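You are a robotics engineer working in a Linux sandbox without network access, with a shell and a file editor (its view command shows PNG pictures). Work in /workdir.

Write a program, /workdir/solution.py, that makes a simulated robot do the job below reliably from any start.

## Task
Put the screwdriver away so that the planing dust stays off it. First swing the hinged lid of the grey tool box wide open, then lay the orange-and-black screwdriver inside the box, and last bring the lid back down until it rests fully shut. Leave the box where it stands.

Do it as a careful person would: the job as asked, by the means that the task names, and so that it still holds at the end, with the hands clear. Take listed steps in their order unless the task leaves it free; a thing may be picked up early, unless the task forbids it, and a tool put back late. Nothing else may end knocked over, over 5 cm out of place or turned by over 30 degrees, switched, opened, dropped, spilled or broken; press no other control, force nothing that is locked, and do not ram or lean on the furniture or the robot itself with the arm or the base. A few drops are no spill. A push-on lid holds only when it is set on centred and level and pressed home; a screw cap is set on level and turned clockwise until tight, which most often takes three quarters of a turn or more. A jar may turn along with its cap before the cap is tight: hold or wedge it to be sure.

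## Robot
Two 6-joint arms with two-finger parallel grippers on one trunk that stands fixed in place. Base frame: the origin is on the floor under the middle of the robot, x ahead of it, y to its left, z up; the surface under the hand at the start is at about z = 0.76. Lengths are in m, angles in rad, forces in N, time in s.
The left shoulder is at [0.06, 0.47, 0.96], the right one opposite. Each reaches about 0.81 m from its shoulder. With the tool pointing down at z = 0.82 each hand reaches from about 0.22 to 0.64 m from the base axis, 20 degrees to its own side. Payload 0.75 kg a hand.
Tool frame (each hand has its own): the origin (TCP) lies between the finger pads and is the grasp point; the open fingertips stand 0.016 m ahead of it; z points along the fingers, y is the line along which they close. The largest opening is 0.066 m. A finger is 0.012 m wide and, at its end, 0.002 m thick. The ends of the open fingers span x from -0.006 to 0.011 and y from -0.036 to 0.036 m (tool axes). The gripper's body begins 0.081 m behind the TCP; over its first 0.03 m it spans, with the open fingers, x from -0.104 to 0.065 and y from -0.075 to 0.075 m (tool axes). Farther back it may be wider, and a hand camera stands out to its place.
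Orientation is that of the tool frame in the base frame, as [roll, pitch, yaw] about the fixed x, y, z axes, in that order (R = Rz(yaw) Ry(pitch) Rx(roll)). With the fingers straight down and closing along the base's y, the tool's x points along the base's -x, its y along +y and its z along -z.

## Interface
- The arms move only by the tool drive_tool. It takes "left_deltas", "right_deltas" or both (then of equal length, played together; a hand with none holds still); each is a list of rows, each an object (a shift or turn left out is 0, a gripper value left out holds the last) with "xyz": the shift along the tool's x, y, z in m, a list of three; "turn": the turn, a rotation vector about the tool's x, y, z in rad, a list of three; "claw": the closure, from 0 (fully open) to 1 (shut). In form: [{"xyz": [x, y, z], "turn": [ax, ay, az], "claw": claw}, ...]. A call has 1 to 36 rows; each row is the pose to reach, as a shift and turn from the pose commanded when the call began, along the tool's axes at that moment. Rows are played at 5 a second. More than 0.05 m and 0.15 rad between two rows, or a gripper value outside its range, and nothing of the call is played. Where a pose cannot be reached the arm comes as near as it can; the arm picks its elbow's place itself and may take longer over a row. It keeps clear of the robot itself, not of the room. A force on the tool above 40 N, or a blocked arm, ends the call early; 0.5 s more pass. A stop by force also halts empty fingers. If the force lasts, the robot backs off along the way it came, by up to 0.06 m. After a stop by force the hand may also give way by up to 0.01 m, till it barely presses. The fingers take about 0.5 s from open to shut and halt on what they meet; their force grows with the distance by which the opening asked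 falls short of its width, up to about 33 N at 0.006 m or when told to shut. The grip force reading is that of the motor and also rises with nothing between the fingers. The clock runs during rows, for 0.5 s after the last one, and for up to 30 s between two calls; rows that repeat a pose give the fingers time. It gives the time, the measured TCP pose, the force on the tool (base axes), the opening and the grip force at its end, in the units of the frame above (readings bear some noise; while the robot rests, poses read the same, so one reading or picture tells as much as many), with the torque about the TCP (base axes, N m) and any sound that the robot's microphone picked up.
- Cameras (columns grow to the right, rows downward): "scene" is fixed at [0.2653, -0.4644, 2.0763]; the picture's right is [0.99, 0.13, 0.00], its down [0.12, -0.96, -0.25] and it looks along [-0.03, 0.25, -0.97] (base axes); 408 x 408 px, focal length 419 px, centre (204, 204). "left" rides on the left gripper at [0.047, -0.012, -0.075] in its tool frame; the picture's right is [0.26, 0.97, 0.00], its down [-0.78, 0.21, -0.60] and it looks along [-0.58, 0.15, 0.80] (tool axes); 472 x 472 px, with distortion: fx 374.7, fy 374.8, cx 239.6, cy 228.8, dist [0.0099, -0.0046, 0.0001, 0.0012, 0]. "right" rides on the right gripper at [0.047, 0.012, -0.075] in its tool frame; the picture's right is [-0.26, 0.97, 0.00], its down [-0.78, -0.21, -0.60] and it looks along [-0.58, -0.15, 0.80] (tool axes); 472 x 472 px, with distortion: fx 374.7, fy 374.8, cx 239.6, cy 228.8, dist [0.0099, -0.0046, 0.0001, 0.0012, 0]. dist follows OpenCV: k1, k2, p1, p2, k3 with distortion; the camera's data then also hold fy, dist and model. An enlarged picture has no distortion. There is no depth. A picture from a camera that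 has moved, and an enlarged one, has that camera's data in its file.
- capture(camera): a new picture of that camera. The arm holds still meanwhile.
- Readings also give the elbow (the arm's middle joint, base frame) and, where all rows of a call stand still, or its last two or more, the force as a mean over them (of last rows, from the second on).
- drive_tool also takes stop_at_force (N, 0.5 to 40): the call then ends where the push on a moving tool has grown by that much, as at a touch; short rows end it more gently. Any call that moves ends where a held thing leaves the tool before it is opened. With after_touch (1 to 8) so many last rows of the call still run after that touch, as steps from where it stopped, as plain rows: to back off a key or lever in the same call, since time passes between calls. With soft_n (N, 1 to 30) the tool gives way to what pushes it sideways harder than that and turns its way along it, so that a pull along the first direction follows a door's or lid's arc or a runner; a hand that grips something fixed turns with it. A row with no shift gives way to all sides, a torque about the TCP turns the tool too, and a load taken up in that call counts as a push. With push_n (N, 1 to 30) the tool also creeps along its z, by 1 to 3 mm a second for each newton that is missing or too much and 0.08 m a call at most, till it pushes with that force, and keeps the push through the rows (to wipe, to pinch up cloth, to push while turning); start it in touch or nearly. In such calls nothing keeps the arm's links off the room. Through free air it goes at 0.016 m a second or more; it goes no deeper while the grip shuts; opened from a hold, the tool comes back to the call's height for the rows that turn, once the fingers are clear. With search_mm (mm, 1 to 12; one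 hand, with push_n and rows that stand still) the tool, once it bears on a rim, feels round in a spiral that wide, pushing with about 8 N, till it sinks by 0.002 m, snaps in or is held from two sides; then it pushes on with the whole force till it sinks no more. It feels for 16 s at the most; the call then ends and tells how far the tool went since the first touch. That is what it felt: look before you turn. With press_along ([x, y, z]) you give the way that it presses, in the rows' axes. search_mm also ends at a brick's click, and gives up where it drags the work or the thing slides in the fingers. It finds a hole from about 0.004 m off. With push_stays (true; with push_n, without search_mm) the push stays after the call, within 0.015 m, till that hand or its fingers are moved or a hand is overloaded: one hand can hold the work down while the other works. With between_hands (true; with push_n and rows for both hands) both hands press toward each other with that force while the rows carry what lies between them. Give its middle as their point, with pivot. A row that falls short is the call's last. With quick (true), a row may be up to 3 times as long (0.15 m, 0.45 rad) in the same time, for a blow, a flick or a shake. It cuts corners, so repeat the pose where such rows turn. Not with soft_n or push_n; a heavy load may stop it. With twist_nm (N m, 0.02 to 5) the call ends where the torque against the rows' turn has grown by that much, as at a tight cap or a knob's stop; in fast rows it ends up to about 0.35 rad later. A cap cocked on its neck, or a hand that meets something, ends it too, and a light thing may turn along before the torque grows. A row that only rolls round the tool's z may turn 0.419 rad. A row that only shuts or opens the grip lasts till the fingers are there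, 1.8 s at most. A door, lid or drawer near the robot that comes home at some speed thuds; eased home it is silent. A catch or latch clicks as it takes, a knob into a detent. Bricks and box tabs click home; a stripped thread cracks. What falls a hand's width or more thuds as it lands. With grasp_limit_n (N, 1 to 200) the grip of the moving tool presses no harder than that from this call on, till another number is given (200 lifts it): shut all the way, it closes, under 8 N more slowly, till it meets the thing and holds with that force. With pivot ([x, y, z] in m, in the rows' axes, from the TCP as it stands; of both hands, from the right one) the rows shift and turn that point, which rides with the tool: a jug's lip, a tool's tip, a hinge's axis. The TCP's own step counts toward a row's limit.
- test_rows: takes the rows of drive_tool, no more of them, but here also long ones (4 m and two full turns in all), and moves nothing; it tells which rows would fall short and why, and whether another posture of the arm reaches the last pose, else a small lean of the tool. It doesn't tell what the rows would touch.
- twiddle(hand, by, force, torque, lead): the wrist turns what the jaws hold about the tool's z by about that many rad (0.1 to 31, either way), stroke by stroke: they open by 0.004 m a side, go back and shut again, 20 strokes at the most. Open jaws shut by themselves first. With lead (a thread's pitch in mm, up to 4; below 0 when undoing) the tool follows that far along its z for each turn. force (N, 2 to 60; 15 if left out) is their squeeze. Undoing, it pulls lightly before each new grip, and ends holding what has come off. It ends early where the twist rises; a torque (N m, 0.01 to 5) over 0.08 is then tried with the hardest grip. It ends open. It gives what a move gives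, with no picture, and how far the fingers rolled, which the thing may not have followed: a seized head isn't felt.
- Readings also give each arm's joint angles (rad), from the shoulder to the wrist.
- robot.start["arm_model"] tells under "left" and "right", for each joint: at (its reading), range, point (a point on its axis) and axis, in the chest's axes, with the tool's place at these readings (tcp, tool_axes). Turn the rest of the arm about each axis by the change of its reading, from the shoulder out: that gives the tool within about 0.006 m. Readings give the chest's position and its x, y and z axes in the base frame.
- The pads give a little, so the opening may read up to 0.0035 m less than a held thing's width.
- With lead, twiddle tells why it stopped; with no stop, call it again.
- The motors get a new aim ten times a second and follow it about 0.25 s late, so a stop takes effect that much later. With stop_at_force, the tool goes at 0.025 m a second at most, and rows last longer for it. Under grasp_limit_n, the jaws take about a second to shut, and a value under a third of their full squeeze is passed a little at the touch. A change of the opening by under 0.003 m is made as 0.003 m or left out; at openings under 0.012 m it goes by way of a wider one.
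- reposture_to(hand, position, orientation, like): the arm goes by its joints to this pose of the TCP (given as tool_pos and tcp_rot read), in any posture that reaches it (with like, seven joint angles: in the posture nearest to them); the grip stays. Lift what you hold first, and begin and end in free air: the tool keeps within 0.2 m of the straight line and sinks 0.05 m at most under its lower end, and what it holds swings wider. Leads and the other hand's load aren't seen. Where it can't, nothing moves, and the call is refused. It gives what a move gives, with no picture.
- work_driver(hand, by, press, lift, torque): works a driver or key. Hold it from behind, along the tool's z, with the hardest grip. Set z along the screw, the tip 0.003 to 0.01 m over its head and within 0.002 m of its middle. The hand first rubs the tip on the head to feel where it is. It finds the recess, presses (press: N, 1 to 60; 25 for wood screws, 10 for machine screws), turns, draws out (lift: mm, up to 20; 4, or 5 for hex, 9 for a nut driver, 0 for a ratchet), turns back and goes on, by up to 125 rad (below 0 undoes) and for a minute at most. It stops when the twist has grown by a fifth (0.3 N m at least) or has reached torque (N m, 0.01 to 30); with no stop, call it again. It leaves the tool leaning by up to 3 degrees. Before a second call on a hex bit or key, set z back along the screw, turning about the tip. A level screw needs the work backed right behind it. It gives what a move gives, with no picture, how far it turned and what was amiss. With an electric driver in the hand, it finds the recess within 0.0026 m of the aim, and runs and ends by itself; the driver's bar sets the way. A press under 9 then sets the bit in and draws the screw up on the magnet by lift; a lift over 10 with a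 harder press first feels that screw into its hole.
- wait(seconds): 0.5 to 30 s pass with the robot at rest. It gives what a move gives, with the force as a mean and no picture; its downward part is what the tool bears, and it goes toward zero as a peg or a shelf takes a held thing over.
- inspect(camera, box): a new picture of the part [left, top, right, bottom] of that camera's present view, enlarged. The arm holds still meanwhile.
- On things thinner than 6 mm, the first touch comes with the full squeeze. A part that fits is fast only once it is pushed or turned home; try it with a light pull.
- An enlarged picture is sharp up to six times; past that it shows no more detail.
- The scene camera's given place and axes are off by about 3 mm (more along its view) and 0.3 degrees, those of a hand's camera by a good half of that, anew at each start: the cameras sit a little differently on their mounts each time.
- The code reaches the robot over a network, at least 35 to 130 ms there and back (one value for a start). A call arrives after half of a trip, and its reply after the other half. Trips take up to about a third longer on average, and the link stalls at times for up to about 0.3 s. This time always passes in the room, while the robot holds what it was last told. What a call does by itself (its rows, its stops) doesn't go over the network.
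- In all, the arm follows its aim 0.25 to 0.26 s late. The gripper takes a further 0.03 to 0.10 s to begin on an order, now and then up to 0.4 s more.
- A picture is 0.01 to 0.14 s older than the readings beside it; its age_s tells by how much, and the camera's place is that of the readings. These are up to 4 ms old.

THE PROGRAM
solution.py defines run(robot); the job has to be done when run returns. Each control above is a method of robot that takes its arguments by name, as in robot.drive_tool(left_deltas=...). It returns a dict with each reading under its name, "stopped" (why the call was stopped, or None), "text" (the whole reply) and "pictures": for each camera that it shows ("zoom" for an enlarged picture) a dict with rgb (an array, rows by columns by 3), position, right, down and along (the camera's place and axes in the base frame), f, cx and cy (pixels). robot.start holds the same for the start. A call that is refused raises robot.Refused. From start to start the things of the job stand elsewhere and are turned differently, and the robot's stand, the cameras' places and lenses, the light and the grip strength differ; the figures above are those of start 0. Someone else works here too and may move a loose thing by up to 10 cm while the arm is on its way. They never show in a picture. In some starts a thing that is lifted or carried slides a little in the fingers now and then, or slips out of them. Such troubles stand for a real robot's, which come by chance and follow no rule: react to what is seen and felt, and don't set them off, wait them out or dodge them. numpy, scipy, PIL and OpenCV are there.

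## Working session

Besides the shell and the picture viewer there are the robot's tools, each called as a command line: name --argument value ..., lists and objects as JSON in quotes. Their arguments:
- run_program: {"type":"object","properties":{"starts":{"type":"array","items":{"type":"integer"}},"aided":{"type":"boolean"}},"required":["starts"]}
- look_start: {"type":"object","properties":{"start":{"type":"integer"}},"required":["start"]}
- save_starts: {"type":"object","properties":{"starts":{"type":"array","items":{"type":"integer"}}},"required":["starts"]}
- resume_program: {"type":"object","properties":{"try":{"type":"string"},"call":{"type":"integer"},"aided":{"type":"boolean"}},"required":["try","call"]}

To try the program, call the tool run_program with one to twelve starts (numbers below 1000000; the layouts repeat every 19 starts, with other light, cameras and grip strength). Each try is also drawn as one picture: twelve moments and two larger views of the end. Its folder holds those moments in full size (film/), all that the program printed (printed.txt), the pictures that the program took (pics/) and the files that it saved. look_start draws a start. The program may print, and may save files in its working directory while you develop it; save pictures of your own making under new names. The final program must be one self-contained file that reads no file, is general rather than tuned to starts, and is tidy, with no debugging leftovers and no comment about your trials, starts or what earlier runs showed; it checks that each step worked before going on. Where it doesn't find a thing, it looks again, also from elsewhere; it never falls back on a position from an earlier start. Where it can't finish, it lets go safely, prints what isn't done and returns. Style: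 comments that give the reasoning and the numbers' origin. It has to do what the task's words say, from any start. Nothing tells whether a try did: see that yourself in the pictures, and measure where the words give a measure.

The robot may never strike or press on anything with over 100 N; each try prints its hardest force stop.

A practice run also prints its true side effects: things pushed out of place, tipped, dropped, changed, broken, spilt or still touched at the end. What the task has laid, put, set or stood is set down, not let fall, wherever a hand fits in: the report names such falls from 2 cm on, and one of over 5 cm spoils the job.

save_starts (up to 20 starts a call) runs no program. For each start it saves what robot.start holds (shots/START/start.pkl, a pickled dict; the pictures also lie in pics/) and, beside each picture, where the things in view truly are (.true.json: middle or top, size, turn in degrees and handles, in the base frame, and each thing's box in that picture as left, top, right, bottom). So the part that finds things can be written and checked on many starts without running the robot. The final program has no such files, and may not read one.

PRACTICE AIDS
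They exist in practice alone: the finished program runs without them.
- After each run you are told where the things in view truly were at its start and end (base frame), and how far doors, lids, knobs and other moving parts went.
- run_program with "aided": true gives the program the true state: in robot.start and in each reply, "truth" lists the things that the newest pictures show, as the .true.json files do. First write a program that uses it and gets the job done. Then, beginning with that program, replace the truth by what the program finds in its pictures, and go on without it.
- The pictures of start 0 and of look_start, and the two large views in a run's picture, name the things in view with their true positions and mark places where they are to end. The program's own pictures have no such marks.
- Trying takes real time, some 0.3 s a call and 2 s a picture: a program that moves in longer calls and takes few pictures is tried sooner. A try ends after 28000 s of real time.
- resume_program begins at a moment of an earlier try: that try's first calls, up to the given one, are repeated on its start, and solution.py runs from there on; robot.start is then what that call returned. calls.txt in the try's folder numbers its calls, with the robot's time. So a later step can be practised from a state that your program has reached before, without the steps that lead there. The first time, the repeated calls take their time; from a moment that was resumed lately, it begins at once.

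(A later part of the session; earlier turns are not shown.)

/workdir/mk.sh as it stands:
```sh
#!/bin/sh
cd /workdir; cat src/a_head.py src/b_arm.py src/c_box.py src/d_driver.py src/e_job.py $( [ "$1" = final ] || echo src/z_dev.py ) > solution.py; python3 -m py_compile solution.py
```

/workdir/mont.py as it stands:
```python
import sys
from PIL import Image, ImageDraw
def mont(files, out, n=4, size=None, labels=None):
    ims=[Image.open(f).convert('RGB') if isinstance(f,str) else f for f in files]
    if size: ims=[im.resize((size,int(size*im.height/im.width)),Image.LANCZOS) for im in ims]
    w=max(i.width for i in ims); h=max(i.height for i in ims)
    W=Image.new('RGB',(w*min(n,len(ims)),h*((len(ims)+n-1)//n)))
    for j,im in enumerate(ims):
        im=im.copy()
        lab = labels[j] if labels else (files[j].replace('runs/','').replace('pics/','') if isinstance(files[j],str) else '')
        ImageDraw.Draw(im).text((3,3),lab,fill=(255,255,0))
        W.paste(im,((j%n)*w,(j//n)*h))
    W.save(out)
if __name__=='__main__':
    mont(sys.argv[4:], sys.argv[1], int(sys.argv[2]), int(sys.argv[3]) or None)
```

```bash
cd /workdir; cat src/c_box.py src/d_driver.py
```

```text
# ---------------------------------------------------------------- seeing the box

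# The box frame has its origin on the table under the box's middle, x toward the hinge, y to the
# robot's left. All sizes of the box are measured from pictures of it.
HALF_WIDTH, HALF_LENGTH = 0.1038, 0.2
FLOOR_Z, RIM_Z, LID_Z = 0.003, 0.124, 0.179
HINGE = vec(0.106, 0, RIM_Z)
WIDE_OPEN = 105    # degrees, at the hinge's stop


def on_lid(point, degrees):
    """Where a point of the shut lid is when the lid stands open by that angle."""
    return HINGE + (point - HINGE) @ about_y(degrees).T


class BoxEdges:
    """Points, 4 mm apart, on the straight edges that the box shows in a picture."""

    def __init__(self):
        self.rows = []
        wide, long, front = HALF_WIDTH, HALF_LENGTH, (-1, 0, 0)
        for y, z, weight in ((0.0922, 0.128, 2), (0.1322, 0.128, 2)):    # latch plates on the lid
            self.add(True, (-0.1083, y, z), (-0.1083, y, 0.1417), front, weight)
        self.add(True, (-0.1083, 0.095, 0.1437), (-0.1083, 0.129, 0.1437), front)
        for y in (0.0894, 0.1352):                                       # and on the body
            self.add(False, (-0.1078, y, 0.096), (-0.1078, y, 0.114), front, 2)
        self.add(False, (-0.1078, 0.092, 0.0938), (-0.1078, 0.132, 0.0938), front)
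        for y, z in ((0.156, 0.105), (0.1443, 0.105), (0.1314, 0.085), (0.1194, 0.085)):    # ribs
            self.add(False, (-0.1047, y, 0.015), (-0.1055, y, z), front, 0.4, facing=0.4)
        self.add(False, (-0.1057, 0.146, 0.1067), (-0.1057, 0.154, 0.1067), front, facing=0.4)
        # The tab, a rounded bar that is lighter than the lid.
        self.add(True, (-0.1056, 0.002, 0.1295), (-0.1056, 0.027, 0.1295), (-0.5, 0, -1), 1.5,
                 radius=0.0042, lighter=(0.5, 0, 1), facing=0.2)
        self.add(True, (-wide, 0.002, 0.1337), (-wide, 0.027, 0.1337), (-1, 0, 1),
                 lighter=(-1, 0, -1), facing=0.7)
        self.add(True, (-0.1056, 0.0306, 0.128), (-0.1056, 0.0306, 0.131), (-0.5, 1, 0), 2,
                 radius=0.0042, lighter=(0, -1, 0), facing=0.6)
        # The lid's rim, lighter than what lies under it.
        for near, far in ((0.04, 0.08), (0.145, 0.18)):
            self.add(True, (-wide, near, RIM_Z), (-wide, far, RIM_Z), front, 1.5, lighter=UP)
        self.add(True, (-0.08, long, RIM_Z), (0.08, long, RIM_Z), (0, 1, 0), lighter=UP)
        # The body's foot, darker than the table.
        self.add(False, (-0.0976, 0.002, FLOOR_Z), (-0.0976, 0.11, FLOOR_Z), front, 0.5, lighter=-UP)
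        self.add(False, (-0.08, 0.1941, FLOOR_Z), (0.08, 0.1941, FLOOR_Z), (0, 1, 0), 0.5, lighter=-UP)
        for y in (0.0998, 0.1806):                                       # panels on the lid
            self.add(True, (-0.054, y, 0.1811), (0.054, y, 0.1811), UP, facing=0.15)
        self.add(True, (-0.075, 0.1851, 0.1658), (0.075, 0.1851, 0.1658), (0, 1, 1), radius=0.0132)
        for side in (-1, 1):
            self.add(True, (side * 0.065, 0.11, 0.1811), (side * 0.065, 0.17, 0.1811), UP, facing=0.15)
            self.add(True, (side * 0.0889, 0.002, 0.1658), (side * 0.0889, 0.175, 0.1658),
                     (side, 0, 1), 0.7, radius=0.0132)
            self.add(True, (side * 0.0894, 0.1856, 0.128), (side * 0.0877, 0.1839, 0.165),
                     (side, 1, 0), radius=0.0144)
            self.add(False, (side * 0.0832, 0.1797, 0.01), (side * 0.0894, 0.1856, 0.118),
                     (side, 1, 0), 0.7, radius=0.0144)
        # The lower side of the dark seam, 1.5 mm wide, that shows only while the lid is shut.
        first_seam = len(self.rows)
        for near, far in ((0.04, 0.08), (0.145, 0.18)):
            self.add(False, (-wide, near, 0.1225), (-wide, far, 0.1225), front, 2, lighter=-UP)
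        # Rims that show only while the lid is off them.
        first_rim = len(self.rows)
        for side in (-1, 1):
            self.add(False, (side * 0.103, 0.002, 0.123), (side * 0.103, 0.18, 0.123), UP, 0.7, facing=-1)
        self.add(False, (-0.085, 0.199, 0.123), (0.085, 0.199, 0.123), UP, facing=-1)
        self.add(True, (-0.103, 0.002, RIM_Z), (-0.103, 0.18, RIM_Z), (1, 0, 0), 0.7, facing=-0.12)
        self.add(True, (-0.085, 0.199, RIM_Z), (0.085, 0.199, RIM_Z), (0, -1, 0), facing=-0.12)
        (self.lid, self.points, self.along, self.outward, self.lighter, self.weight, self.radius,
         self.facing) = (np.array(column) for column in zip(*self.rows))
        self.rim = np.arange(len(self.rows)) >= first_rim
        self.seam = (np.arange(len(self.rows)) >= first_seam) & ~self.rim

    def add(self, lid, begin, end, outward, weight=1.0, radius=0.0, lighter=(0, 0, 0), facing=None):
        """An edge of the box's left half, and its mirror image. A sharp edge shows when `outward`
        points at the camera by more than the cosine `facing`. A rounded one is given by its axis
        and shows as an outline, where that lies so near to `outward`."""
        begin, end = vec(*begin), vec(*end)
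        facing = facing or (0.72 if radius else 0.12)
        for mirror in (vec(1, 1, 1), vec(1, -1, 1)):
            for point in np.linspace(begin, end, max(2, int(np.linalg.norm(end - begin) / 0.004))):
                self.rows.append((lid, point * mirror, unit(end - begin) * mirror,
                                  unit(vec(*outward)) * mirror, lighter * mirror, weight, radius, facing))

    def seen_from(self, eye, degrees):
        """Index, place, direction and lighter side of the points that show from `eye`."""
        swing = about_y(degrees)
        points = np.where(self.lid[:, None], on_lid(self.points, degrees), self.points)
        along, outward, lighter = (np.where(self.lid[:, None], v @ swing.T, v)
                                   for v in (self.along, self.outward, self.lighter))
        sight = eye - points
        square = sight - along * np.sum(sight * along, 1, keepdims=True)
        sine = np.minimum(self.radius / np.linalg.norm(square, axis=1), 0.9)[:, None]
        aside = unit(np.cross(along, square))
        aside *= np.sign(np.sum(aside * outward, 1, keepdims=True))
        normal = aside * np.sqrt(1 - sine ** 2) + unit(square) * sine
        points = points + normal * self.radius[:, None]
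        shows = np.sum(np.where(self.radius[:, None] > 0, normal, unit(sight)) * outward, 1) > self.facing
        shows &= ~(self.rim if degrees < 1.5 else self.seam)
        shows &= ~self.walled_off(eye, points, 0.008, RIM_Z)
        shows &= ~self.walled_off(on_lid(eye, -degrees), on_lid(points, -degrees), LID_Z - 0.005, RIM_Z)
        index = np.flatnonzero(shows)
        return index, points[index], along[index], lighter[index] * (degrees < 60)

    @staticmethod
    def walled_off(eye, points, closed_z, open_z):
        """Which points lie behind a wall of the shell that is closed at one height and open at the
        other. The shell is taken some millimetres too small, so that it spares its own edges."""
        corners = np.array([[-0.096, -0.192, closed_z], [0.096, 0.192, open_z]])
        cuts = (corners[:, None] - eye) / (points - eye + 1e-12)
        enter, leave = cuts.min(0).max(1), cuts.max(0).min(1)
        mouth = cuts[1, :, 2]
        return (enter < leave) & (leave > 0) & (((enter < 1) & (enter != mouth))
                                                | ((leave < 1) & (leave != mouth)))


BOX_EDGES = BoxEdges()


class Photo:
    """A picture without its lens distortion, and the camera's pose in the base frame."""

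    def __init__(self, picture):
        self.focal = vec(picture["f"], picture.get("fy", picture["f"]))
        self.centre = vec(picture["cx"], picture["cy"]) - 0.5
        self.rgb = picture["rgb"]
        if "dist" in picture:
            lens = np.r_[np.c_[np.diag(self.focal), self.centre], [[0, 0, 1]]]
            self.rgb = cv2.undistort(self.rgb, lens, np.array(picture["dist"]))
        self.pos = np.array(picture["position"])
        self.rot = Rotation.from_matrix(
            np.column_stack([picture["right"], picture["down"], picture["along"]])).as_matrix()

    def pixels(self, local):
        """Columns and rows of points that are given in the camera's axes."""
        return self.centre + self.focal * local[..., :2] / np.maximum(local[..., 2:], 1e-3)

    def rays(self, pixels):
        """Directions of sight in the base frame, each of length 1 along the camera's axis."""
        flat = (pixels - self.centre) / self.focal
        return np.concatenate([flat, np.ones_like(flat[..., :1])], -1) @ self.rot.T


def finger_mask(hand):
    """Where the open or nearly open fingers stand in their own camera's picture."""
    inward = (2 * JAW - hand.gap) * 2000    # px; each jaw moves 4 px a millimetre
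    near = [(0, 92), (120 + inward, 92 + inward / 3), (124 + inward, 140 + inward / 3),
            (0, 320 + 4 * inward)]
    far = [(342 - inward, 195), (356 - inward, 155), (480, 207), (480, 472), (390 - 2 * inward, 472)]
    mask = np.zeros((472, 480), np.uint8)
    cv2.fillPoly(mask, [np.int32(near), np.int32(far)], 1)
    mask = cv2.dilate(mask, np.ones((13, 13)))
    return (mask if hand.side == "left" else mask[:, ::-1])[:, :472] > 0


class BoxFit:
    """Fits the box's edges to those of a picture.

    The state has seven numbers: the camera's shift and its turn about `pivot`, both in the box
    frame and counted from the believed pose, and the lid's angle in degrees. `spread` tells how far
    the first six may be off, and keeps the fit in place where the picture leaves it open."""

    def __init__(self, photo, box_pos, box_rot, pivot, spread, hidden=False):
        self.photo, self.pivot, self.spread = photo, pivot, spread
        self.eye, self.axes = box_rot.T @ (photo.pos - box_pos), box_rot.T @ photo.rot
        self.hidden = np.pad(np.zeros(np.subtract(photo.rgb.shape[:2], 8), bool), 4,
                             constant_values=True) | hidden
        # In the logarithm an edge is as strong in the shade as in the sun.
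        shade = np.log(photo.rgb.mean(2, dtype=np.float32) + 15)
        self.slopes = {blur: np.dstack([ndimage.gaussian_filter(shade, blur, order)
                                        for order in ((0, 1), (1, 0))])
                       * np.float32(blur ** 0.5) * ~self.hidden[..., None] for blur in (1.2, 2.5)}

    def leeway(self, believed):
        """A shut lid is held at its angle; any other may be some degrees off."""
        return np.r_[self.spread, 3 if believed[6] else 0.01]

    def camera(self, state):
        spin = turn(state[3:6])
        return self.pivot + spin @ (self.eye - self.pivot) + state[:3], spin @ self.axes

    def edges(self, state):
        """The edge points as this state shows them: pixels, normals (toward the lighter side where
        that is known), whether it is known, weights, and how the pixels move with the state."""
        eye, axes = self.camera(state)
        index, points, along, lighter = BOX_EDGES.seen_from(eye, state[6])
        local = (points - eye) @ axes
        pixels = self.photo.pixels(local)
        keep = (local[:, 2] > 0.03) & (np.abs(pixels - self.photo.centre).max(1) < 330)
        index, points, along, lighter, local, pixels = (
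            v[keep] for v in (index, points, along, lighter, local, pixels))

        def drift(motion):
            return (self.photo.pixels(local + 1e-5 * motion @ axes) - pixels) / 1e-5

        tangent = drift(along)
        normal = unit(tangent + 1e-9) @ [[0, 1], [-1, 0]]
        normal[np.sum(drift(lighter) * normal, 1) < 0] *= -1
        weight = BOX_EDGES.weight[index] * np.clip(np.linalg.norm(tangent, axis=1) / 2000, 0.15, 1.5)
        swing = np.cross([0, np.radians(1), 0], points - HINGE) * BOX_EDGES.lid[index, None]
        motions = [*-np.eye(3), *(np.cross(points - self.pivot - state[:3], axis) for axis in np.eye(3)),
                   swing]
        return pixels, normal, lighter.any(1), weight, np.stack([drift(m) for m in motions], -1)

    def match(self, state, reach, blur):
        """For each point in view the offset, within `reach` px along its normal, of the picture's
        edge and that edge's clearness from 0 to 1; then the weights and the Jacobian."""
        pixels, normal, sided, weight, moves = self.edges(state)
        column, row = np.clip(pixels, 0, np.subtract(self.hidden.shape[::-1], 1)).astype(int).T
        pixels, normal, sided, weight, moves = (v[~self.hidden[row, column]]
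                                                for v in (pixels, normal, sided, weight, moves))
        tangent, offsets = normal @ [[0, -1], [1, 0]], np.linspace(-reach, reach, 17)
        probes = pixels[:, None] + normal[:, None] * offsets[:, None]
        slope = np.zeros(probes.shape)
        for slide in (-3, 0, 3) if len(probes) else ():
            slope += cv2.remap(self.slopes[blur], np.float32(probes + slide * tangent[:, None]), None,
                               cv2.INTER_LINEAR) / 3
        across = np.sum(slope * normal[:, None], 2)
        strength = np.where(sided[:, None], across, np.abs(across))
        strength = np.maximum(strength - np.abs(np.sum(slope * tangent[:, None], 2)), 0)
        best = np.argmax(strength * np.exp(-0.7 * (offsets / reach) ** 2), 1)
        strength = strength[np.arange(len(best)), best]
        clear = strength / (strength + 0.015) * (best > 0) * (best < 16)
        return offsets[best], clear, weight, np.einsum("pi,pij->pj", normal, moves)

    def refine(self, state, believed, reach=14):
        """The fit next to `state`, as (score, share of the edges found, state)."""
        leeway = self.leeway(believed)
        for reach in np.minimum((14, 9, 6, 4, 3, 3), reach):
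            offset, clear, weight, jacobian = self.match(state, reach, 2.5 if reach > 4 else 1.2)
            step = np.zeros(7)
            for _ in range(4):
                trust = weight * (2 * clear / reach) ** 2 / (1 + (3 * (offset - jacobian @ step) / reach) ** 2)
                step = np.linalg.solve(jacobian.T @ (jacobian * trust[:, None]) + np.diag(leeway ** -2),
                                       jacobian.T @ (trust * offset) - (state - believed) / leeway ** 2)
            state = state + step
        offset, clear, weight, _ = self.match(state, 3, 1.2)
        found = weight @ (clear * np.exp(-0.5 * (offset / 1.5) ** 2))
        # Texture alone gives a point about 0.15; ten points' worth of doubt spoils a fit on scraps.
        score = found - 0.15 * weight.sum() - 0.5 * np.sum(((state - believed) / leeway) ** 2)
        return score, found / (weight.sum() + 5), state

    def search(self, starts, believed, cell):
        """The best fit around any of these states. Each is first slid over the picture, by up to 14
        cells of `cell` px, on maps of the edges that run in each of 24 directions."""
        maps = []
        for angle in np.arange(24) * np.pi / 12:
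            across, lengthwise = np.moveaxis(self.slopes[2.5 if cell > 2 else 1.2] @ about_z(np.degrees(angle))[:2, :2], 2, 0)
            strength = np.maximum(across - 1.5 * np.abs(lengthwise), 0)
            clear = cv2.dilate(strength / (strength + 0.02), np.ones((2 * cell + 1, 2 * cell + 1)))
            maps.append(np.pad(np.where(self.hidden, 0.15, clear)[::cell, ::cell], 30, constant_values=0.15))
        maps = np.float32(maps)
        maps = np.concatenate([0.85 * np.maximum(maps, np.roll(maps, 12, 0)), maps]) - 0.15
        slides, rated = np.arange(-14, 15, 2), []
        for state in starts:
            pixels, normal, sided, weight, moves = self.edges(state)
            way = np.rint(np.arctan2(normal[:, 1], normal[:, 0]) * 12 / np.pi).astype(int) % 24 + 24 * sided
            column, row = np.clip(np.rint(pixels / cell).astype(int) + 30, 14, maps.shape[1] - 15).T
            scores = np.tensordot(weight, maps[way[:, None, None], row[:, None, None] + slides[:, None],
                                               column[:, None, None] + slides], 1)
            slide = slides[list(np.unravel_index(scores.argmax(), scores.shape))][::-1] * cell
            gain = np.tensordot(weight, moves[..., :3], 1) / (weight.sum() + 1e-9) * self.spread[:3]
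            state = state + np.r_[np.linalg.pinv(gain) @ slide * self.spread[:3], 0, 0, 0, 0]
            rated.append((scores.max() - 0.5 * np.sum(((state - believed) / self.leeway(believed)) ** 2), state))
        rated.sort(key=lambda entry: -entry[0])
        return max((self.refine(state, believed, 5 * cell) for _, state in rated[:25]), key=lambda fit: fit[0])


# ---------------------------------------------------------------- seeing the screwdriver

# The handle's two orange parts as (place along the axis, radius), measured from pictures. Places
# count from the middle of the black grip toward the tip.
BUTT = [(-0.045, 0.002), (-0.0439, 0.008), (-0.0412, 0.0132), (-0.0369, 0.0161), (-0.0282, 0.0159)]
COLLAR = [(0.0343, 0.0121), (0.0509, 0.0133), (0.0557, 0.0108), (0.0581, 0.005)]
AXIS_Z = 0.015       # of the lying handle above what it lies on
ORANGE_SPAN = 0.082    # between the middles of butt and collar
COMPASS = np.array([[np.cos(a), np.sin(a)] for a in np.arange(16) * np.pi / 8])


def lathe(profile):
    """Points and normals of the surface that a profile sweeps about the x axis."""
    place, radius = np.array(profile).T
    ring = np.array([[0, np.cos(a), np.sin(a)] for a in np.arange(48) * np.pi / 24])
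    slope = np.stack([-np.gradient(radius), np.gradient(place)], 1)
    points = place[:, None, None] * vec(1, 0, 0) + radius[:, None, None] * ring
    normals = unit(slope[:, :1, None] * vec(1, 0, 0) + slope[:, 1:, None] * ring)
    return points.reshape(-1, 3), normals.reshape(-1, 3)


ORANGE_PARTS = lathe(BUTT), lathe(COLLAR)


def orange_pairs(photo, level, slack):
    """Pairs of orange patches that have about the size and spacing of butt and collar if they lie
    at this height. Each patch is given as its pixels and its middle in the base frame."""
    red, green, blue = np.moveaxis(cv2.GaussianBlur(np.float32(photo.rgb), (0, 0), 0.7) + 8, 2, 0)
    # The logarithm of red over blue is about 1.0 on the handle and 0.2 on the brown table; the
    # picture's median takes out the camera's colour cast. Sunlit wood is yellower than the handle.
    hue = np.log(red / blue)
    labels, _ = ndimage.label((hue > np.clip(np.median(hue), 0, 0.3) + 0.42) & (green < 0.7 * red))
    patches = []
    for label, window in enumerate(ndimage.find_objects(labels), 1):
        # The handle tints the wood beside it, but faintly.
        glow = (red - blue)[window] * (labels[window] == label)
        parts, _ = ndimage.label(glow > 0.42 * np.percentile(glow[glow > 0], 90))
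        pixels = np.argwhere(parts == np.bincount(parts.ravel())[1:].argmax() + 1)
        pixels = (pixels + [window[0].start, window[1].start])[:, ::-1]
        ray = photo.rays(pixels.mean(0))
        depth = (level - photo.pos[2]) / ray[2]
        area = len(pixels) * (depth / photo.focal[0]) ** 2    # about 500 mm2 for either part
        if depth > 0 and 1.2e-4 < area < 16e-4:
            patches.append((pixels, photo.pos + depth * ray))
    return [(one, other) for one in patches for other in patches
            if abs(np.linalg.norm(one[1] - other[1]) / ORANGE_SPAN - 1) < slack]


def fit_screwdriver(photo, level, doubt):
    """The middle of the grip and the direction of the tip in the base frame, or None.
    The outlines of butt and collar are fitted to the orange patches, taken both ways round. The
    axis is believed to lie at the height `level`, give or take `doubt`; the size tells the rest."""
    fits = []
    for patches in orange_pairs(photo, level, 0.15 + 12 * doubt):
        butt, collar = patches[0][1], patches[1][1]
        scale = np.linalg.norm(butt - photo.pos) / photo.focal[0]    # m a pixel
        reaches = [pixels @ COMPASS.T for pixels, _ in patches]
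        # Where the picture's border cuts a patch, its outline says nothing.
        ends = np.concatenate([pixels[reach.argmax(0)] for (pixels, _), reach in zip(patches, reaches)])
        whole = (ends.min(1) > 3) & np.all(ends < np.subtract(photo.rgb.shape[1::-1], 4), 1)
        outline = np.concatenate([reach.max(0) + 0.4 for reach in reaches])

        def misses(pose):
            axes, drawn = about_z(pose[3]) @ about_y(pose[4]), []
            for points, normals in ORANGE_PARTS:
                sight = pose[:3] + points @ axes.T - photo.pos
                facing = np.sum(sight * (normals @ axes.T), 1) < 0
                drawn.append((photo.pixels(sight[facing] @ photo.rot) @ COMPASS.T).max(0))
            # In mm. Lying on its tip, the handle slopes by some degrees.
            return np.r_[((np.concatenate(drawn) - outline) * scale * 1000)[whole],
                         (pose[2] - level) / doubt, pose[4] / 3]

        guess = np.r_[0.56 * butt + 0.44 * collar, heading(collar - butt), 0]
        fit = optimize.least_squares(misses, guess, loss="soft_l1", x_scale=[0.003] * 3 + [3, 3], max_nfev=30)
        if whole.sum() >= 20:
            fits.append((np.mean(np.abs(fit.fun)), fit.x))
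    miss, pose = min(fits, key=lambda fit: fit[0], default=(np.inf, None))
    return (pose[:3], about_z(pose[3])[:, 0]) if miss < 1.6 else None
```

```bash
cd /workdir; cat src/z_dev.py; cat exp27.py; cat st.sh lg.sh; cat dev.py
```

```text
import pickle, traceback
np.set_printoptions(precision=4, suppress=True, linewidth=250)
import builtins
DEV = open('dev.txt', 'w')
def say(*a): builtins.print(*a); builtins.print(*a, file=DEV, flush=True)
def note(*a): builtins.print(*a, file=DEV, flush=True)
RAW = {}; LOG = []; TRUTH = {}; FITS = []; PULL = [None]
_call = Rig.call
def _logged(self, control, **kw):
    try: r = _call(self, control, **kw)
    except Exception as e: note('   !! refused', control, str(e)[:150]); raise
    for t in r.get('truth') or []: TRUTH[t['name']] = t
    import sys
    f = sys._getframe(1); st = []
    while f: st.append(f.f_code.co_name); f = f.f_back
    st = [s for s in st if s not in ('drive', 'go', 'shift', 'reach', 'photo', 'grip', '<module>', 'wrapped', 'both', '_logged')][:2]
    LOG.append((control, kw, r, dict(box=(self.box_pos, self.box_rot), where=st, **{h.side: (h.error_pos, h.error_rot, h.aim_pos, h.aim_rot) for h in (self.left, self.right)})))
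    s = ''
    if control in ('drive_tool', 'reposture_to') and self.box_pos is not None:
        for h in (self.left, self.right):
            if h.side + '_deltas' in kw or kw.get('hand') == h.side:
                s += ' %s %s p%.0f lag %s F %s g%.1f' % (h.side[0], (h.pos * 1000).round().astype(int), -np.degrees(np.arcsin(h.rot[2, 2])), ((h.aim_pos - h.read_pos) * 1000).round().astype(int), np.round(h.reading('force')).astype(int), h.gap * 1000)
        b, l, d = (TRUTH.get(n) for n in ('tool box', 'tool box lid', 'cross screwdriver'))
        if b and l: s += ' | box %s %d t%d lid %.1f' % (b['centre'][:2], b['yaw'], b['tilt'], l['now'])
        if d and any('screw' in x or 'set_' in x or 'close_in' in x for x in st): s += ' sd %s y%d t%d' % ((self.box_rot.T @ (np.array(d['handles'][0]) - self.box_pos) * 1000).round().astype(int), d['yaw'], d['tilt'])
        note(len(LOG), st[0] + s)
    if r.get('stopped') or 'out of reach' in r['text']: note('   !!', len(LOG), (r['stopped'] or [l for l in r['text'].split('\n') if 'out of reach' in l][0])[:200])
    for l in r['text'].split('\n'):
        if any(w in l for w in ('sound', 'hear', 'click', 'thud')): note('   ))', len(LOG), l[:120])
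    return r
Rig.call = _logged
_refine = BoxFit.refine
def _r(self, *a, **k):
    out = _refine(self, *a, **k); FITS.append(out); return out
BoxFit.refine = _r
def _wrap(name, show):
    fn = RAW[name] = globals()[name]
    def wrapped(*a, **k):
        FITS.clear(); out = fn(*a, **k); note('   ..', len(LOG), name, show(out, *a)); return out
    globals()[name] = wrapped
def _fit(out, *a):
    sc, sh, x = max(FITS, key=lambda f: f[0]); l = TRUTH.get('tool box lid')
    shut = max([f[0] for f in FITS if abs(f[2][6]) < 0.3], default=0); opn = max([f[0] for f in FITS if abs(f[2][6]) >= 0.3], default=0)
    return '[%.0f/%.0f] ' % (shut, opn) + 'score %.0f share %.2f %s %s lid %.1f (%s)' % (sc, sh, (x[:3] * 1000).round(1), np.degrees(x[3:6]).round(1), x[6], l and l['now'])
_wrap('sight', _fit); _wrap('box_in_photo', lambda o, *a: ' '.join('%.0f/%.2f' % max([f[:2] for f in FITS if (f[2][6] > 50) == k]) for k in (False, True)) + ' ' + str(o and (o[0][:2], round(heading(o[1][:, 0]), 1), round(o[2]))))
for _n in ('screwdriver_from_above', 'screwdriver_from_hand'): _wrap(_n, lambda o, *a: o and ((o[0] * 1000).round(1), round(o[1])))
_wrap('plan_grasp', lambda o, *a: o)
print = say
_run = run
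def run(robot):
    for t in robot.start.get('truth') or []: TRUTH[t['name']] = t
    try: _run(robot)
    except SystemExit: pass
    except Exception: traceback.print_exc(); print(traceback.format_exc())
    finally: pickle.dump([('start', {}, robot.start, {})] + LOG, open('log.pkl', 'wb'))
_watch = Hook.watch
def _w(self):
    out = _watch(self); note('      watch risen %.1f lid %.1f creep %.1f,%.0f' % (self.risen, self.lid, self.creep * 1000, self.spot[1] * 1000)); return out
Hook.watch = _w

def _stepwrap(name):
    fn = globals()[name]
    def wrapped(rig, *a):
        b, l = TRUTH.get('tool box'), TRUTH.get('tool box lid')
        note('== %s call %d t %.0f' % (name, len(LOG), rig.readings['time_s']), b and 'box %s %s lid %s' % (b['centre'][:2], b['yaw'], l['now']))
        return fn(rig, *a)
    globals()[name] = wrapped
for _n in ('open_lid', 'stow_screwdriver', 'shut_lid'): _stepwrap(_n)

def _run(robot):
    rig = Rig(robot); hand = rig.right
    locate_box(rig); d = TRUTH.get('cross screwdriver')
    def err(f):
        d = TRUTH.get('cross screwdriver')
        if not f or not d: return f and 'found, no truth'
        return ((rig.box_pos + rig.box_rot @ f[0] - d['handles'][0]) * 1000).round(), round((f[1] + heading(rig.box_rot[:, 0]) - d['yaw'] + 180) % 360 - 180)
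    n = len(LOG); f = screwdriver_from_above(rig); out = ['above', len(LOG) - n, err(f)]
    for yaw in (15, 45):
        hand.hover(yaw); out += [yaw, err(screwdriver_from_hand(hand))]
    for h in (rig.right, rig.left):
        h.hover(-50 * h.outward); f = box_in_photo(rig.photo(h.side), 0.03, finger_mask(h))
        out += [h.side, f and (((f[0] - rig.box_pos) * 1000).round(), round(heading(f[1][:, 0]) - heading(rig.box_rot[:, 0])), round(f[2]))]; h.park()
    note('RES', *out)
#!/bin/sh
# st.sh run : one-line summary per start
for d in $(ls -d runs/$1_* | sort -t t -k3 -n); do echo "$d: $(grep -c 'at 40 N' $d/dev.txt) stops, $(grep -c refused $d/dev.txt) refused, pushes $(grep -c 'push_body_down r.*g6[56]' $d/dev.txt) | $(grep '^== \|^Trying\|^Not' $d/dev.txt | sed -e 's/== //; s/ call [0-9]* t [0-9]* box//; s/ lid [-0-9.]*$//; s/_screwdriver//; s/_lid//; s/Trying to [^:]*://' | tr '\n' ' ')"; done
#!/bin/sh
# lg.sh run fromcall tocall [width]: compact dev log
awk -v a=$2 -v b=$3 '{n=$1+0; if(n>0)c=n; if(c>=a&&c<=b)print}' runs/$1/dev.txt | grep -v " sight" | sed -e 's/ g66.0//; s/ g65.[0-9]//; s/ g0.0//; s/push_body_down/pbd/; s/\[ */[/g; s/  */ /g; s/ (the readings are from.*//; s/: the force on the tool passed its limit//; s/| box \[/|[/; s/ lid 105.0//; s/screwdriver/sd/g' | awk '/^ watch/{printf " |%s %s %s", $3,$5,$7; next} {printf "\n%s", $0} END{print ""}' | cut -c1-${4:-200}
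import pickle, glob, sys, time, types
exec(''.join(open(f'/workdir/src/{n}.py').read() for n in ('a_head','b_arm','c_box')))
import os
for n in ('d_driver','e_job'):
    if os.path.exists(f'/workdir/src/{n}.py'): exec(open(f'/workdir/src/{n}.py').read())
from PIL import Image
from mont import mont
np.set_printoptions(precision=3, suppress=True, linewidth=220)
def load(run): return pickle.load(open(f'/workdir/runs/{run}/log.pkl','rb'))
def scene_runs(): return sorted([g[5:] for g in glob.glob('runs/008_*')+glob.glob('runs/009_*')],key=lambda s:int(s.split('start')[1]))
LAY=pickle.load(open('/workdir/layouts.pkl','rb'))
def tr(r,name):
    for t in r.get('truth') or []:
        if t['name']==name: return t
def draw(fit,state,k=1.0):
    im=cv2.resize((255*(fit.photo.rgb/255.)**.6).astype('uint8'),None,fx=k,fy=k)
    px=fit.edges(state)[0]; c,r=np.clip(px,0,np.subtract(fit.hidden.shape[::-1],1)).astype(int).T; px=px[~fit.hidden[r,c]]
    off,cl,w,_=fit.match(state,3,1.2)
    for u,o in zip(px,cl*np.exp(-.5*(off/1.5)**2)): cv2.circle(im,tuple(int(round(a)) for a in (u+.5)*k-.5),1,(0,255,0) if o>.25 else (255,0,0),-1)
    return Image.fromarray(im)
def walk(run):
    """yields (i, control, kw, merged readings, state, next state)"""
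    L=load(run); R={}; T={}
    for i,(c,kw,r,st) in enumerate(L):
        R.update(r)
        for t in r.get('truth') or []: T[t['name']]=t
        yield i,c,kw,dict(R,truth=list(T.values())),st,(L[i+1][3] if i+1<len(L) else st)
```

```bash
cd /workdir; ./mk.sh
```

```text
(no output)
```

run_program --starts '[100,101,102,103,104,105,106,107,108,109,110,111]' --aided true

```text
start 100: the program ran to its end; ended at 264 s after 199 calls; force stops 0; side effects: none; picture: runs/053_start100/film.png
truly, at the start (base frame, m): tool box lid middle [0.369, 0.016, 0.927], turned to -0.0 degrees (shut 0.0, open 105.0); cross screwdriver middle [0.372, -0.476, 0.775], turned 117.0 degrees; tool box middle [0.37, 0.016, 0.821], turned -91.0 degrees
truly, at the end (base frame, m): tool box lid middle [0.384, 0.041, 0.927], turned to -0.0 degrees (shut 0.0, open 105.0); cross screwdriver middle [0.39, 0.006, 0.779], turned 89.0 degrees; tool box middle [0.385, 0.041, 0.822], turned -91.0 degrees
truly, parts that move: tool box lid turns from 0 (shut) to 105 (open) degrees: -0 at the start, -0 to 105 on the way, -0 at the end
The screwdriver lies in the tool box and the lid is shut.

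start 101: the program ran to its end; ended at 264 s after 202 calls; force stops 0; side effects: none; picture: runs/053_start101/film.png
truly, at the start (base frame, m): tool box lid middle [0.402, -0.038, 0.927], turned to -0.0 degrees (shut 0.0, open 105.0); cross screwdriver middle [0.331, -0.413, 0.775], turned -62.0 degrees; tool box middle [0.403, -0.038, 0.821], turned -91.0 degrees
truly, at the end (base frame, m): tool box lid middle [0.42, -0.037, 0.927], turned to -0.0 degrees (shut 0.0, open 105.0); cross screwdriver middle [0.428, -0.08, 0.779], turned 98.0 degrees; tool box middle [0.421, -0.037, 0.822], turned -81.0 degrees
truly, parts that move: tool box lid turns from 0 (shut) to 105 (open) degrees: -0 at the start, -0 to 105 on the way, -0 at the end
The screwdriver lies in the tool box and the lid is shut.

start 102: the program ran to its end; ended at 264 s after 173 calls; force stops 0; side effects: none; picture: runs/053_start102/film.png
truly, at the start (base frame, m): tool box lid middle [0.364, -0.048, 0.927], turned to -0.0 degrees (shut 0.0, open 105.0); cross screwdriver middle [0.369, -0.394, 0.775], turned -123.0 degrees; tool box middle [0.365, -0.048, 0.821], turned -79.0 degrees
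truly, at the end (base frame, m): tool box lid middle [0.378, -0.037, 0.927], turned to -0.0 degrees (shut 0.0, open 105.0); cross screwdriver middle [0.393, -0.092, 0.779], turned 104.0 degrees; tool box middle [0.379, -0.037, 0.821], turned -76.0 degrees
truly, parts that move: tool box lid turns from 0 (shut) to 105 (open) degrees: -0 at the start, -0 to 105 on the way, -0 at the end
The screwdriver lies in the tool box and the lid is shut.

start 103: the program ran to its end; ended at 394 s after 301 calls; force stops 1, the hardest at 40 N; side effects: none; picture: runs/053_start103/film.png
truly, at the start (base frame, m): tool box lid middle [0.364, -0.022, 0.927], turned to -0.0 degrees (shut 0.0, open 105.0); cross screwdriver middle [0.313, -0.323, 0.775], turned -18.0 degrees; tool box middle [0.365, -0.022, 0.821], turned -87.0 degrees
truly, at the end (base frame, m): tool box lid middle [0.399, -0.004, 0.927], turned to -0.0 degrees (shut 0.0, open 105.0); cross screwdriver middle [0.396, -0.03, 0.779], turned 89.0 degrees; tool box middle [0.4, -0.004, 0.822], turned -90.0 degrees
truly, parts that move: tool box lid turns from 0 (shut) to 105 (open) degrees: -0 at the start, -0 to 105 on the way, -0 at the end
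Trying to open the lid: the left camera lost the tab.
Trying to open the lid: the tab slipped off the finger.
The screwdriver lies in the tool box and the lid is shut.

start 104: the program ran to its end; ended at 263 s after 187 calls; force stops 0; side effects: none; picture: runs/053_start104/film.png
truly, at the start (base frame, m): tool box lid middle [0.391, 0.014, 0.927], turned to -0.0 degrees (shut 0.0, open 105.0); cross screwdriver middle [0.313, -0.398, 0.775], turned -99.0 degrees; tool box middle [0.392, 0.014, 0.821], turned -100.0 degrees
truly, at the end (base frame, m): tool box lid middle [0.405, 0.026, 0.927], turned to -0.0 degrees (shut 0.0, open 105.0); cross screwdriver middle [0.401, -0.007, 0.779], turned 83.0 degrees; tool box middle [0.406, 0.025, 0.822], turned -98.0 degrees
truly, parts that move: tool box lid turns from 0 (shut) to 105 (open) degrees: -0 at the start, -0 to 105 on the way, -0 at the end
The screwdriver lies in the tool box and the lid is shut.

start 105: the program ran to its end; ended at 360 s after 283 calls; force stops 0; side effects: none; picture: runs/053_start105/film.png
truly, at the start (base frame, m): tool box lid middle [0.393, 0.015, 0.927], turned to -0.0 degrees (shut 0.0, open 105.0); cross screwdriver middle [0.417, -0.255, 0.775], turned 173.0 degrees; tool box middle [0.394, 0.015, 0.821], turned -87.0 degrees
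truly, at the end (base frame, m): tool box lid middle [0.588, 0.062, 0.977], turned to 105.0 degrees (shut 0.0, open 105.0); cross screwdriver middle [0.417, -0.255, 0.775], turned 173.0 degrees; tool box middle [0.414, 0.054, 0.822], turned -87.0 degrees
truly, parts that move: tool box lid turns from 0 (shut) to 105 (open) degrees: -0 at the start, -0 to 105 on the way, 105 at the end
Trying to open the lid: the left camera lost the tab.
Trying to lay the screwdriver in the box: the screwdriver is not where it was seen.
Trying to lay the screwdriver in the box: the screwdriver is not where it was seen.
Trying to lay the screwdriver in the box: the screwdriver is not where it was seen.
Trying to lay the screwdriver in the box: the screwdriver is not where it was seen.
Trying to lay the screwdriver in the box: the screwdriver is not where it was seen.
Not done: lay the screwdriver in the box; shut the lid.

start 106: the program ran to its end; ended at 264 s after 201 calls; force stops 0; side effects: none; picture: runs/053_start106/film.png
truly, at the start (base frame, m): tool box lid middle [0.39, 0.001, 0.927], turned to -0.0 degrees (shut 0.0, open 105.0); cross screwdriver middle [0.367, -0.338, 0.775], turned 148.0 degrees; tool box middle [0.391, 0.001, 0.821], turned -86.0 degrees
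truly, at the end (base frame, m): tool box lid middle [0.402, 0.001, 0.927], turned to -0.0 degrees (shut 0.0, open 105.0); cross screwdriver middle [0.402, -0.043, 0.779], turned 100.0 degrees; tool box middle [0.403, 0.001, 0.822], turned -82.0 degrees
truly, parts that move: tool box lid turns from 0 (shut) to 105 (open) degrees: -0 at the start, -0 to 105 on the way, -0 at the end
The screwdriver lies in the tool box and the lid is shut.

start 107: the program ran to its end; ended at 293 s after 242 calls; force stops 0; side effects: none; picture: runs/053_start107/film.png
truly, at the start (base frame, m): tool box lid middle [0.304, 0.051, 0.927], turned to -0.0 degrees (shut 0.0, open 105.0); cross screwdriver middle [0.287, -0.301, 0.775], turned -33.0 degrees; tool box middle [0.305, 0.051, 0.821], turned -91.0 degrees
truly, at the end (base frame, m): tool box lid middle [0.488, 0.062, 0.977], turned to 105.0 degrees (shut 0.0, open 105.0); cross screwdriver middle [0.287, -0.301, 0.775], turned -33.0 degrees; tool box middle [0.313, 0.067, 0.822], turned -91.0 degrees
truly, parts that move: tool box lid turns from 0 (shut) to 105 (open) degrees: -0 at the start, -0 to 105 on the way, 105 at the end
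Trying to lay the screwdriver in the box: the fingers met something above the screwdriver.
Trying to lay the screwdriver in the box: the fingers met something above the screwdriver.
Trying to lay the screwdriver in the box: the fingers met something above the screwdriver.
Trying to lay the screwdriver in the box: the fingers met something above the screwdriver.
Trying to lay the screwdriver in the box: the fingers met something above the screwdriver.
Not done: lay the screwdriver in the box; shut the lid.

start 108: the program ran to its end; ended at 243 s after 165 calls; force stops 0; side effects: none; picture: runs/053_start108/film.png
truly, at the start (base frame, m): tool box lid middle [0.372, 0.025, 0.927], turned to -0.0 degrees (shut 0.0, open 105.0); cross screwdriver middle [0.307, -0.29, 0.775], turned 64.0 degrees; tool box middle [0.373, 0.025, 0.821], turned -90.0 degrees
truly, at the end (base frame, m): tool box lid middle [0.378, 0.026, 0.927], turned to -0.0 degrees (shut 0.0, open 105.0); cross screwdriver middle [0.382, -0.008, 0.779], turned 88.0 degrees; tool box middle [0.379, 0.026, 0.822], turned -89.0 degrees
truly, parts that move: tool box lid turns from 0 (shut) to 105 (open) degrees: -0 at the start, -0 to 105 on the way, -0 at the end
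The screwdriver lies in the tool box and the lid is shut.

start 109: the program ran to its end; ended at 247 s after 173 calls; force stops 0; side effects: none; picture: runs/053_start109/film.png
truly, at the start (base frame, m): tool box lid middle [0.365, 0.0, 0.927], turned to -0.0 degrees (shut 0.0, open 105.0); cross screwdriver middle [0.409, -0.368, 0.775], turned 81.0 degrees; tool box middle [0.366, 0.0, 0.821], turned -81.0 degrees
truly, at the end (base frame, m): tool box lid middle [0.388, 0.019, 0.927], turned to -0.0 degrees (shut 0.0, open 105.0); cross screwdriver middle [0.399, -0.01, 0.779], turned 100.0 degrees; tool box middle [0.389, 0.019, 0.822], turned -78.0 degrees
truly, parts that move: tool box lid turns from 0 (shut) to 105 (open) degrees: -0 at the start, -0 to 105 on the way, -0 at the end
The screwdriver lies in the tool box and the lid is shut.

start 110: the program ran to its end; ended at 263 s after 189 calls; force stops 0; side effects: none; picture: runs/053_start110/film.png
truly, at the start (base frame, m): tool box lid middle [0.322, 0.171, 0.927], turned to -0.0 degrees (shut 0.0, open 105.0); cross screwdriver middle [0.326, -0.216, 0.775], turned -1.0 degrees; tool box middle [0.323, 0.171, 0.821], turned -86.0 degrees
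truly, at the end (base frame, m): tool box lid middle [0.331, 0.181, 0.927], turned to -0.0 degrees (shut 0.0, open 105.0); cross screwdriver middle [0.338, 0.161, 0.779], turned 96.0 degrees; tool box middle [0.332, 0.181, 0.822], turned -84.0 degrees
truly, parts that move: tool box lid turns from 0 (shut) to 105 (open) degrees: -0 at the start, -0 to 105 on the way, -0 at the end
The screwdriver lies in the tool box and the lid is shut.

start 111: the program ran to its end; ended at 251 s after 185 calls; force stops 0; side effects: none; picture: runs/053_start111/film.png
truly, at the start (base frame, m): tool box lid middle [0.372, 0.025, 0.927], turned to -0.0 degrees (shut 0.0, open 105.0); cross screwdriver middle [0.326, -0.273, 0.775], turned 152.0 degrees; tool box middle [0.373, 0.025, 0.821], turned -90.0 degrees
truly, at the end (base frame, m): tool box lid middle [0.384, 0.035, 0.927], turned to -0.0 degrees (shut 0.0, open 105.0); cross screwdriver middle [0.384, 0.0, 0.779], turned 88.0 degrees; tool box middle [0.385, 0.035, 0.822], turned -88.0 degrees
truly, parts that move: tool box lid turns from 0 (shut) to 105 (open) degrees: -0 at the start, -0 to 105 on the way, -0 at the end
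The screwdriver lies in the tool box and the lid is shut.
```

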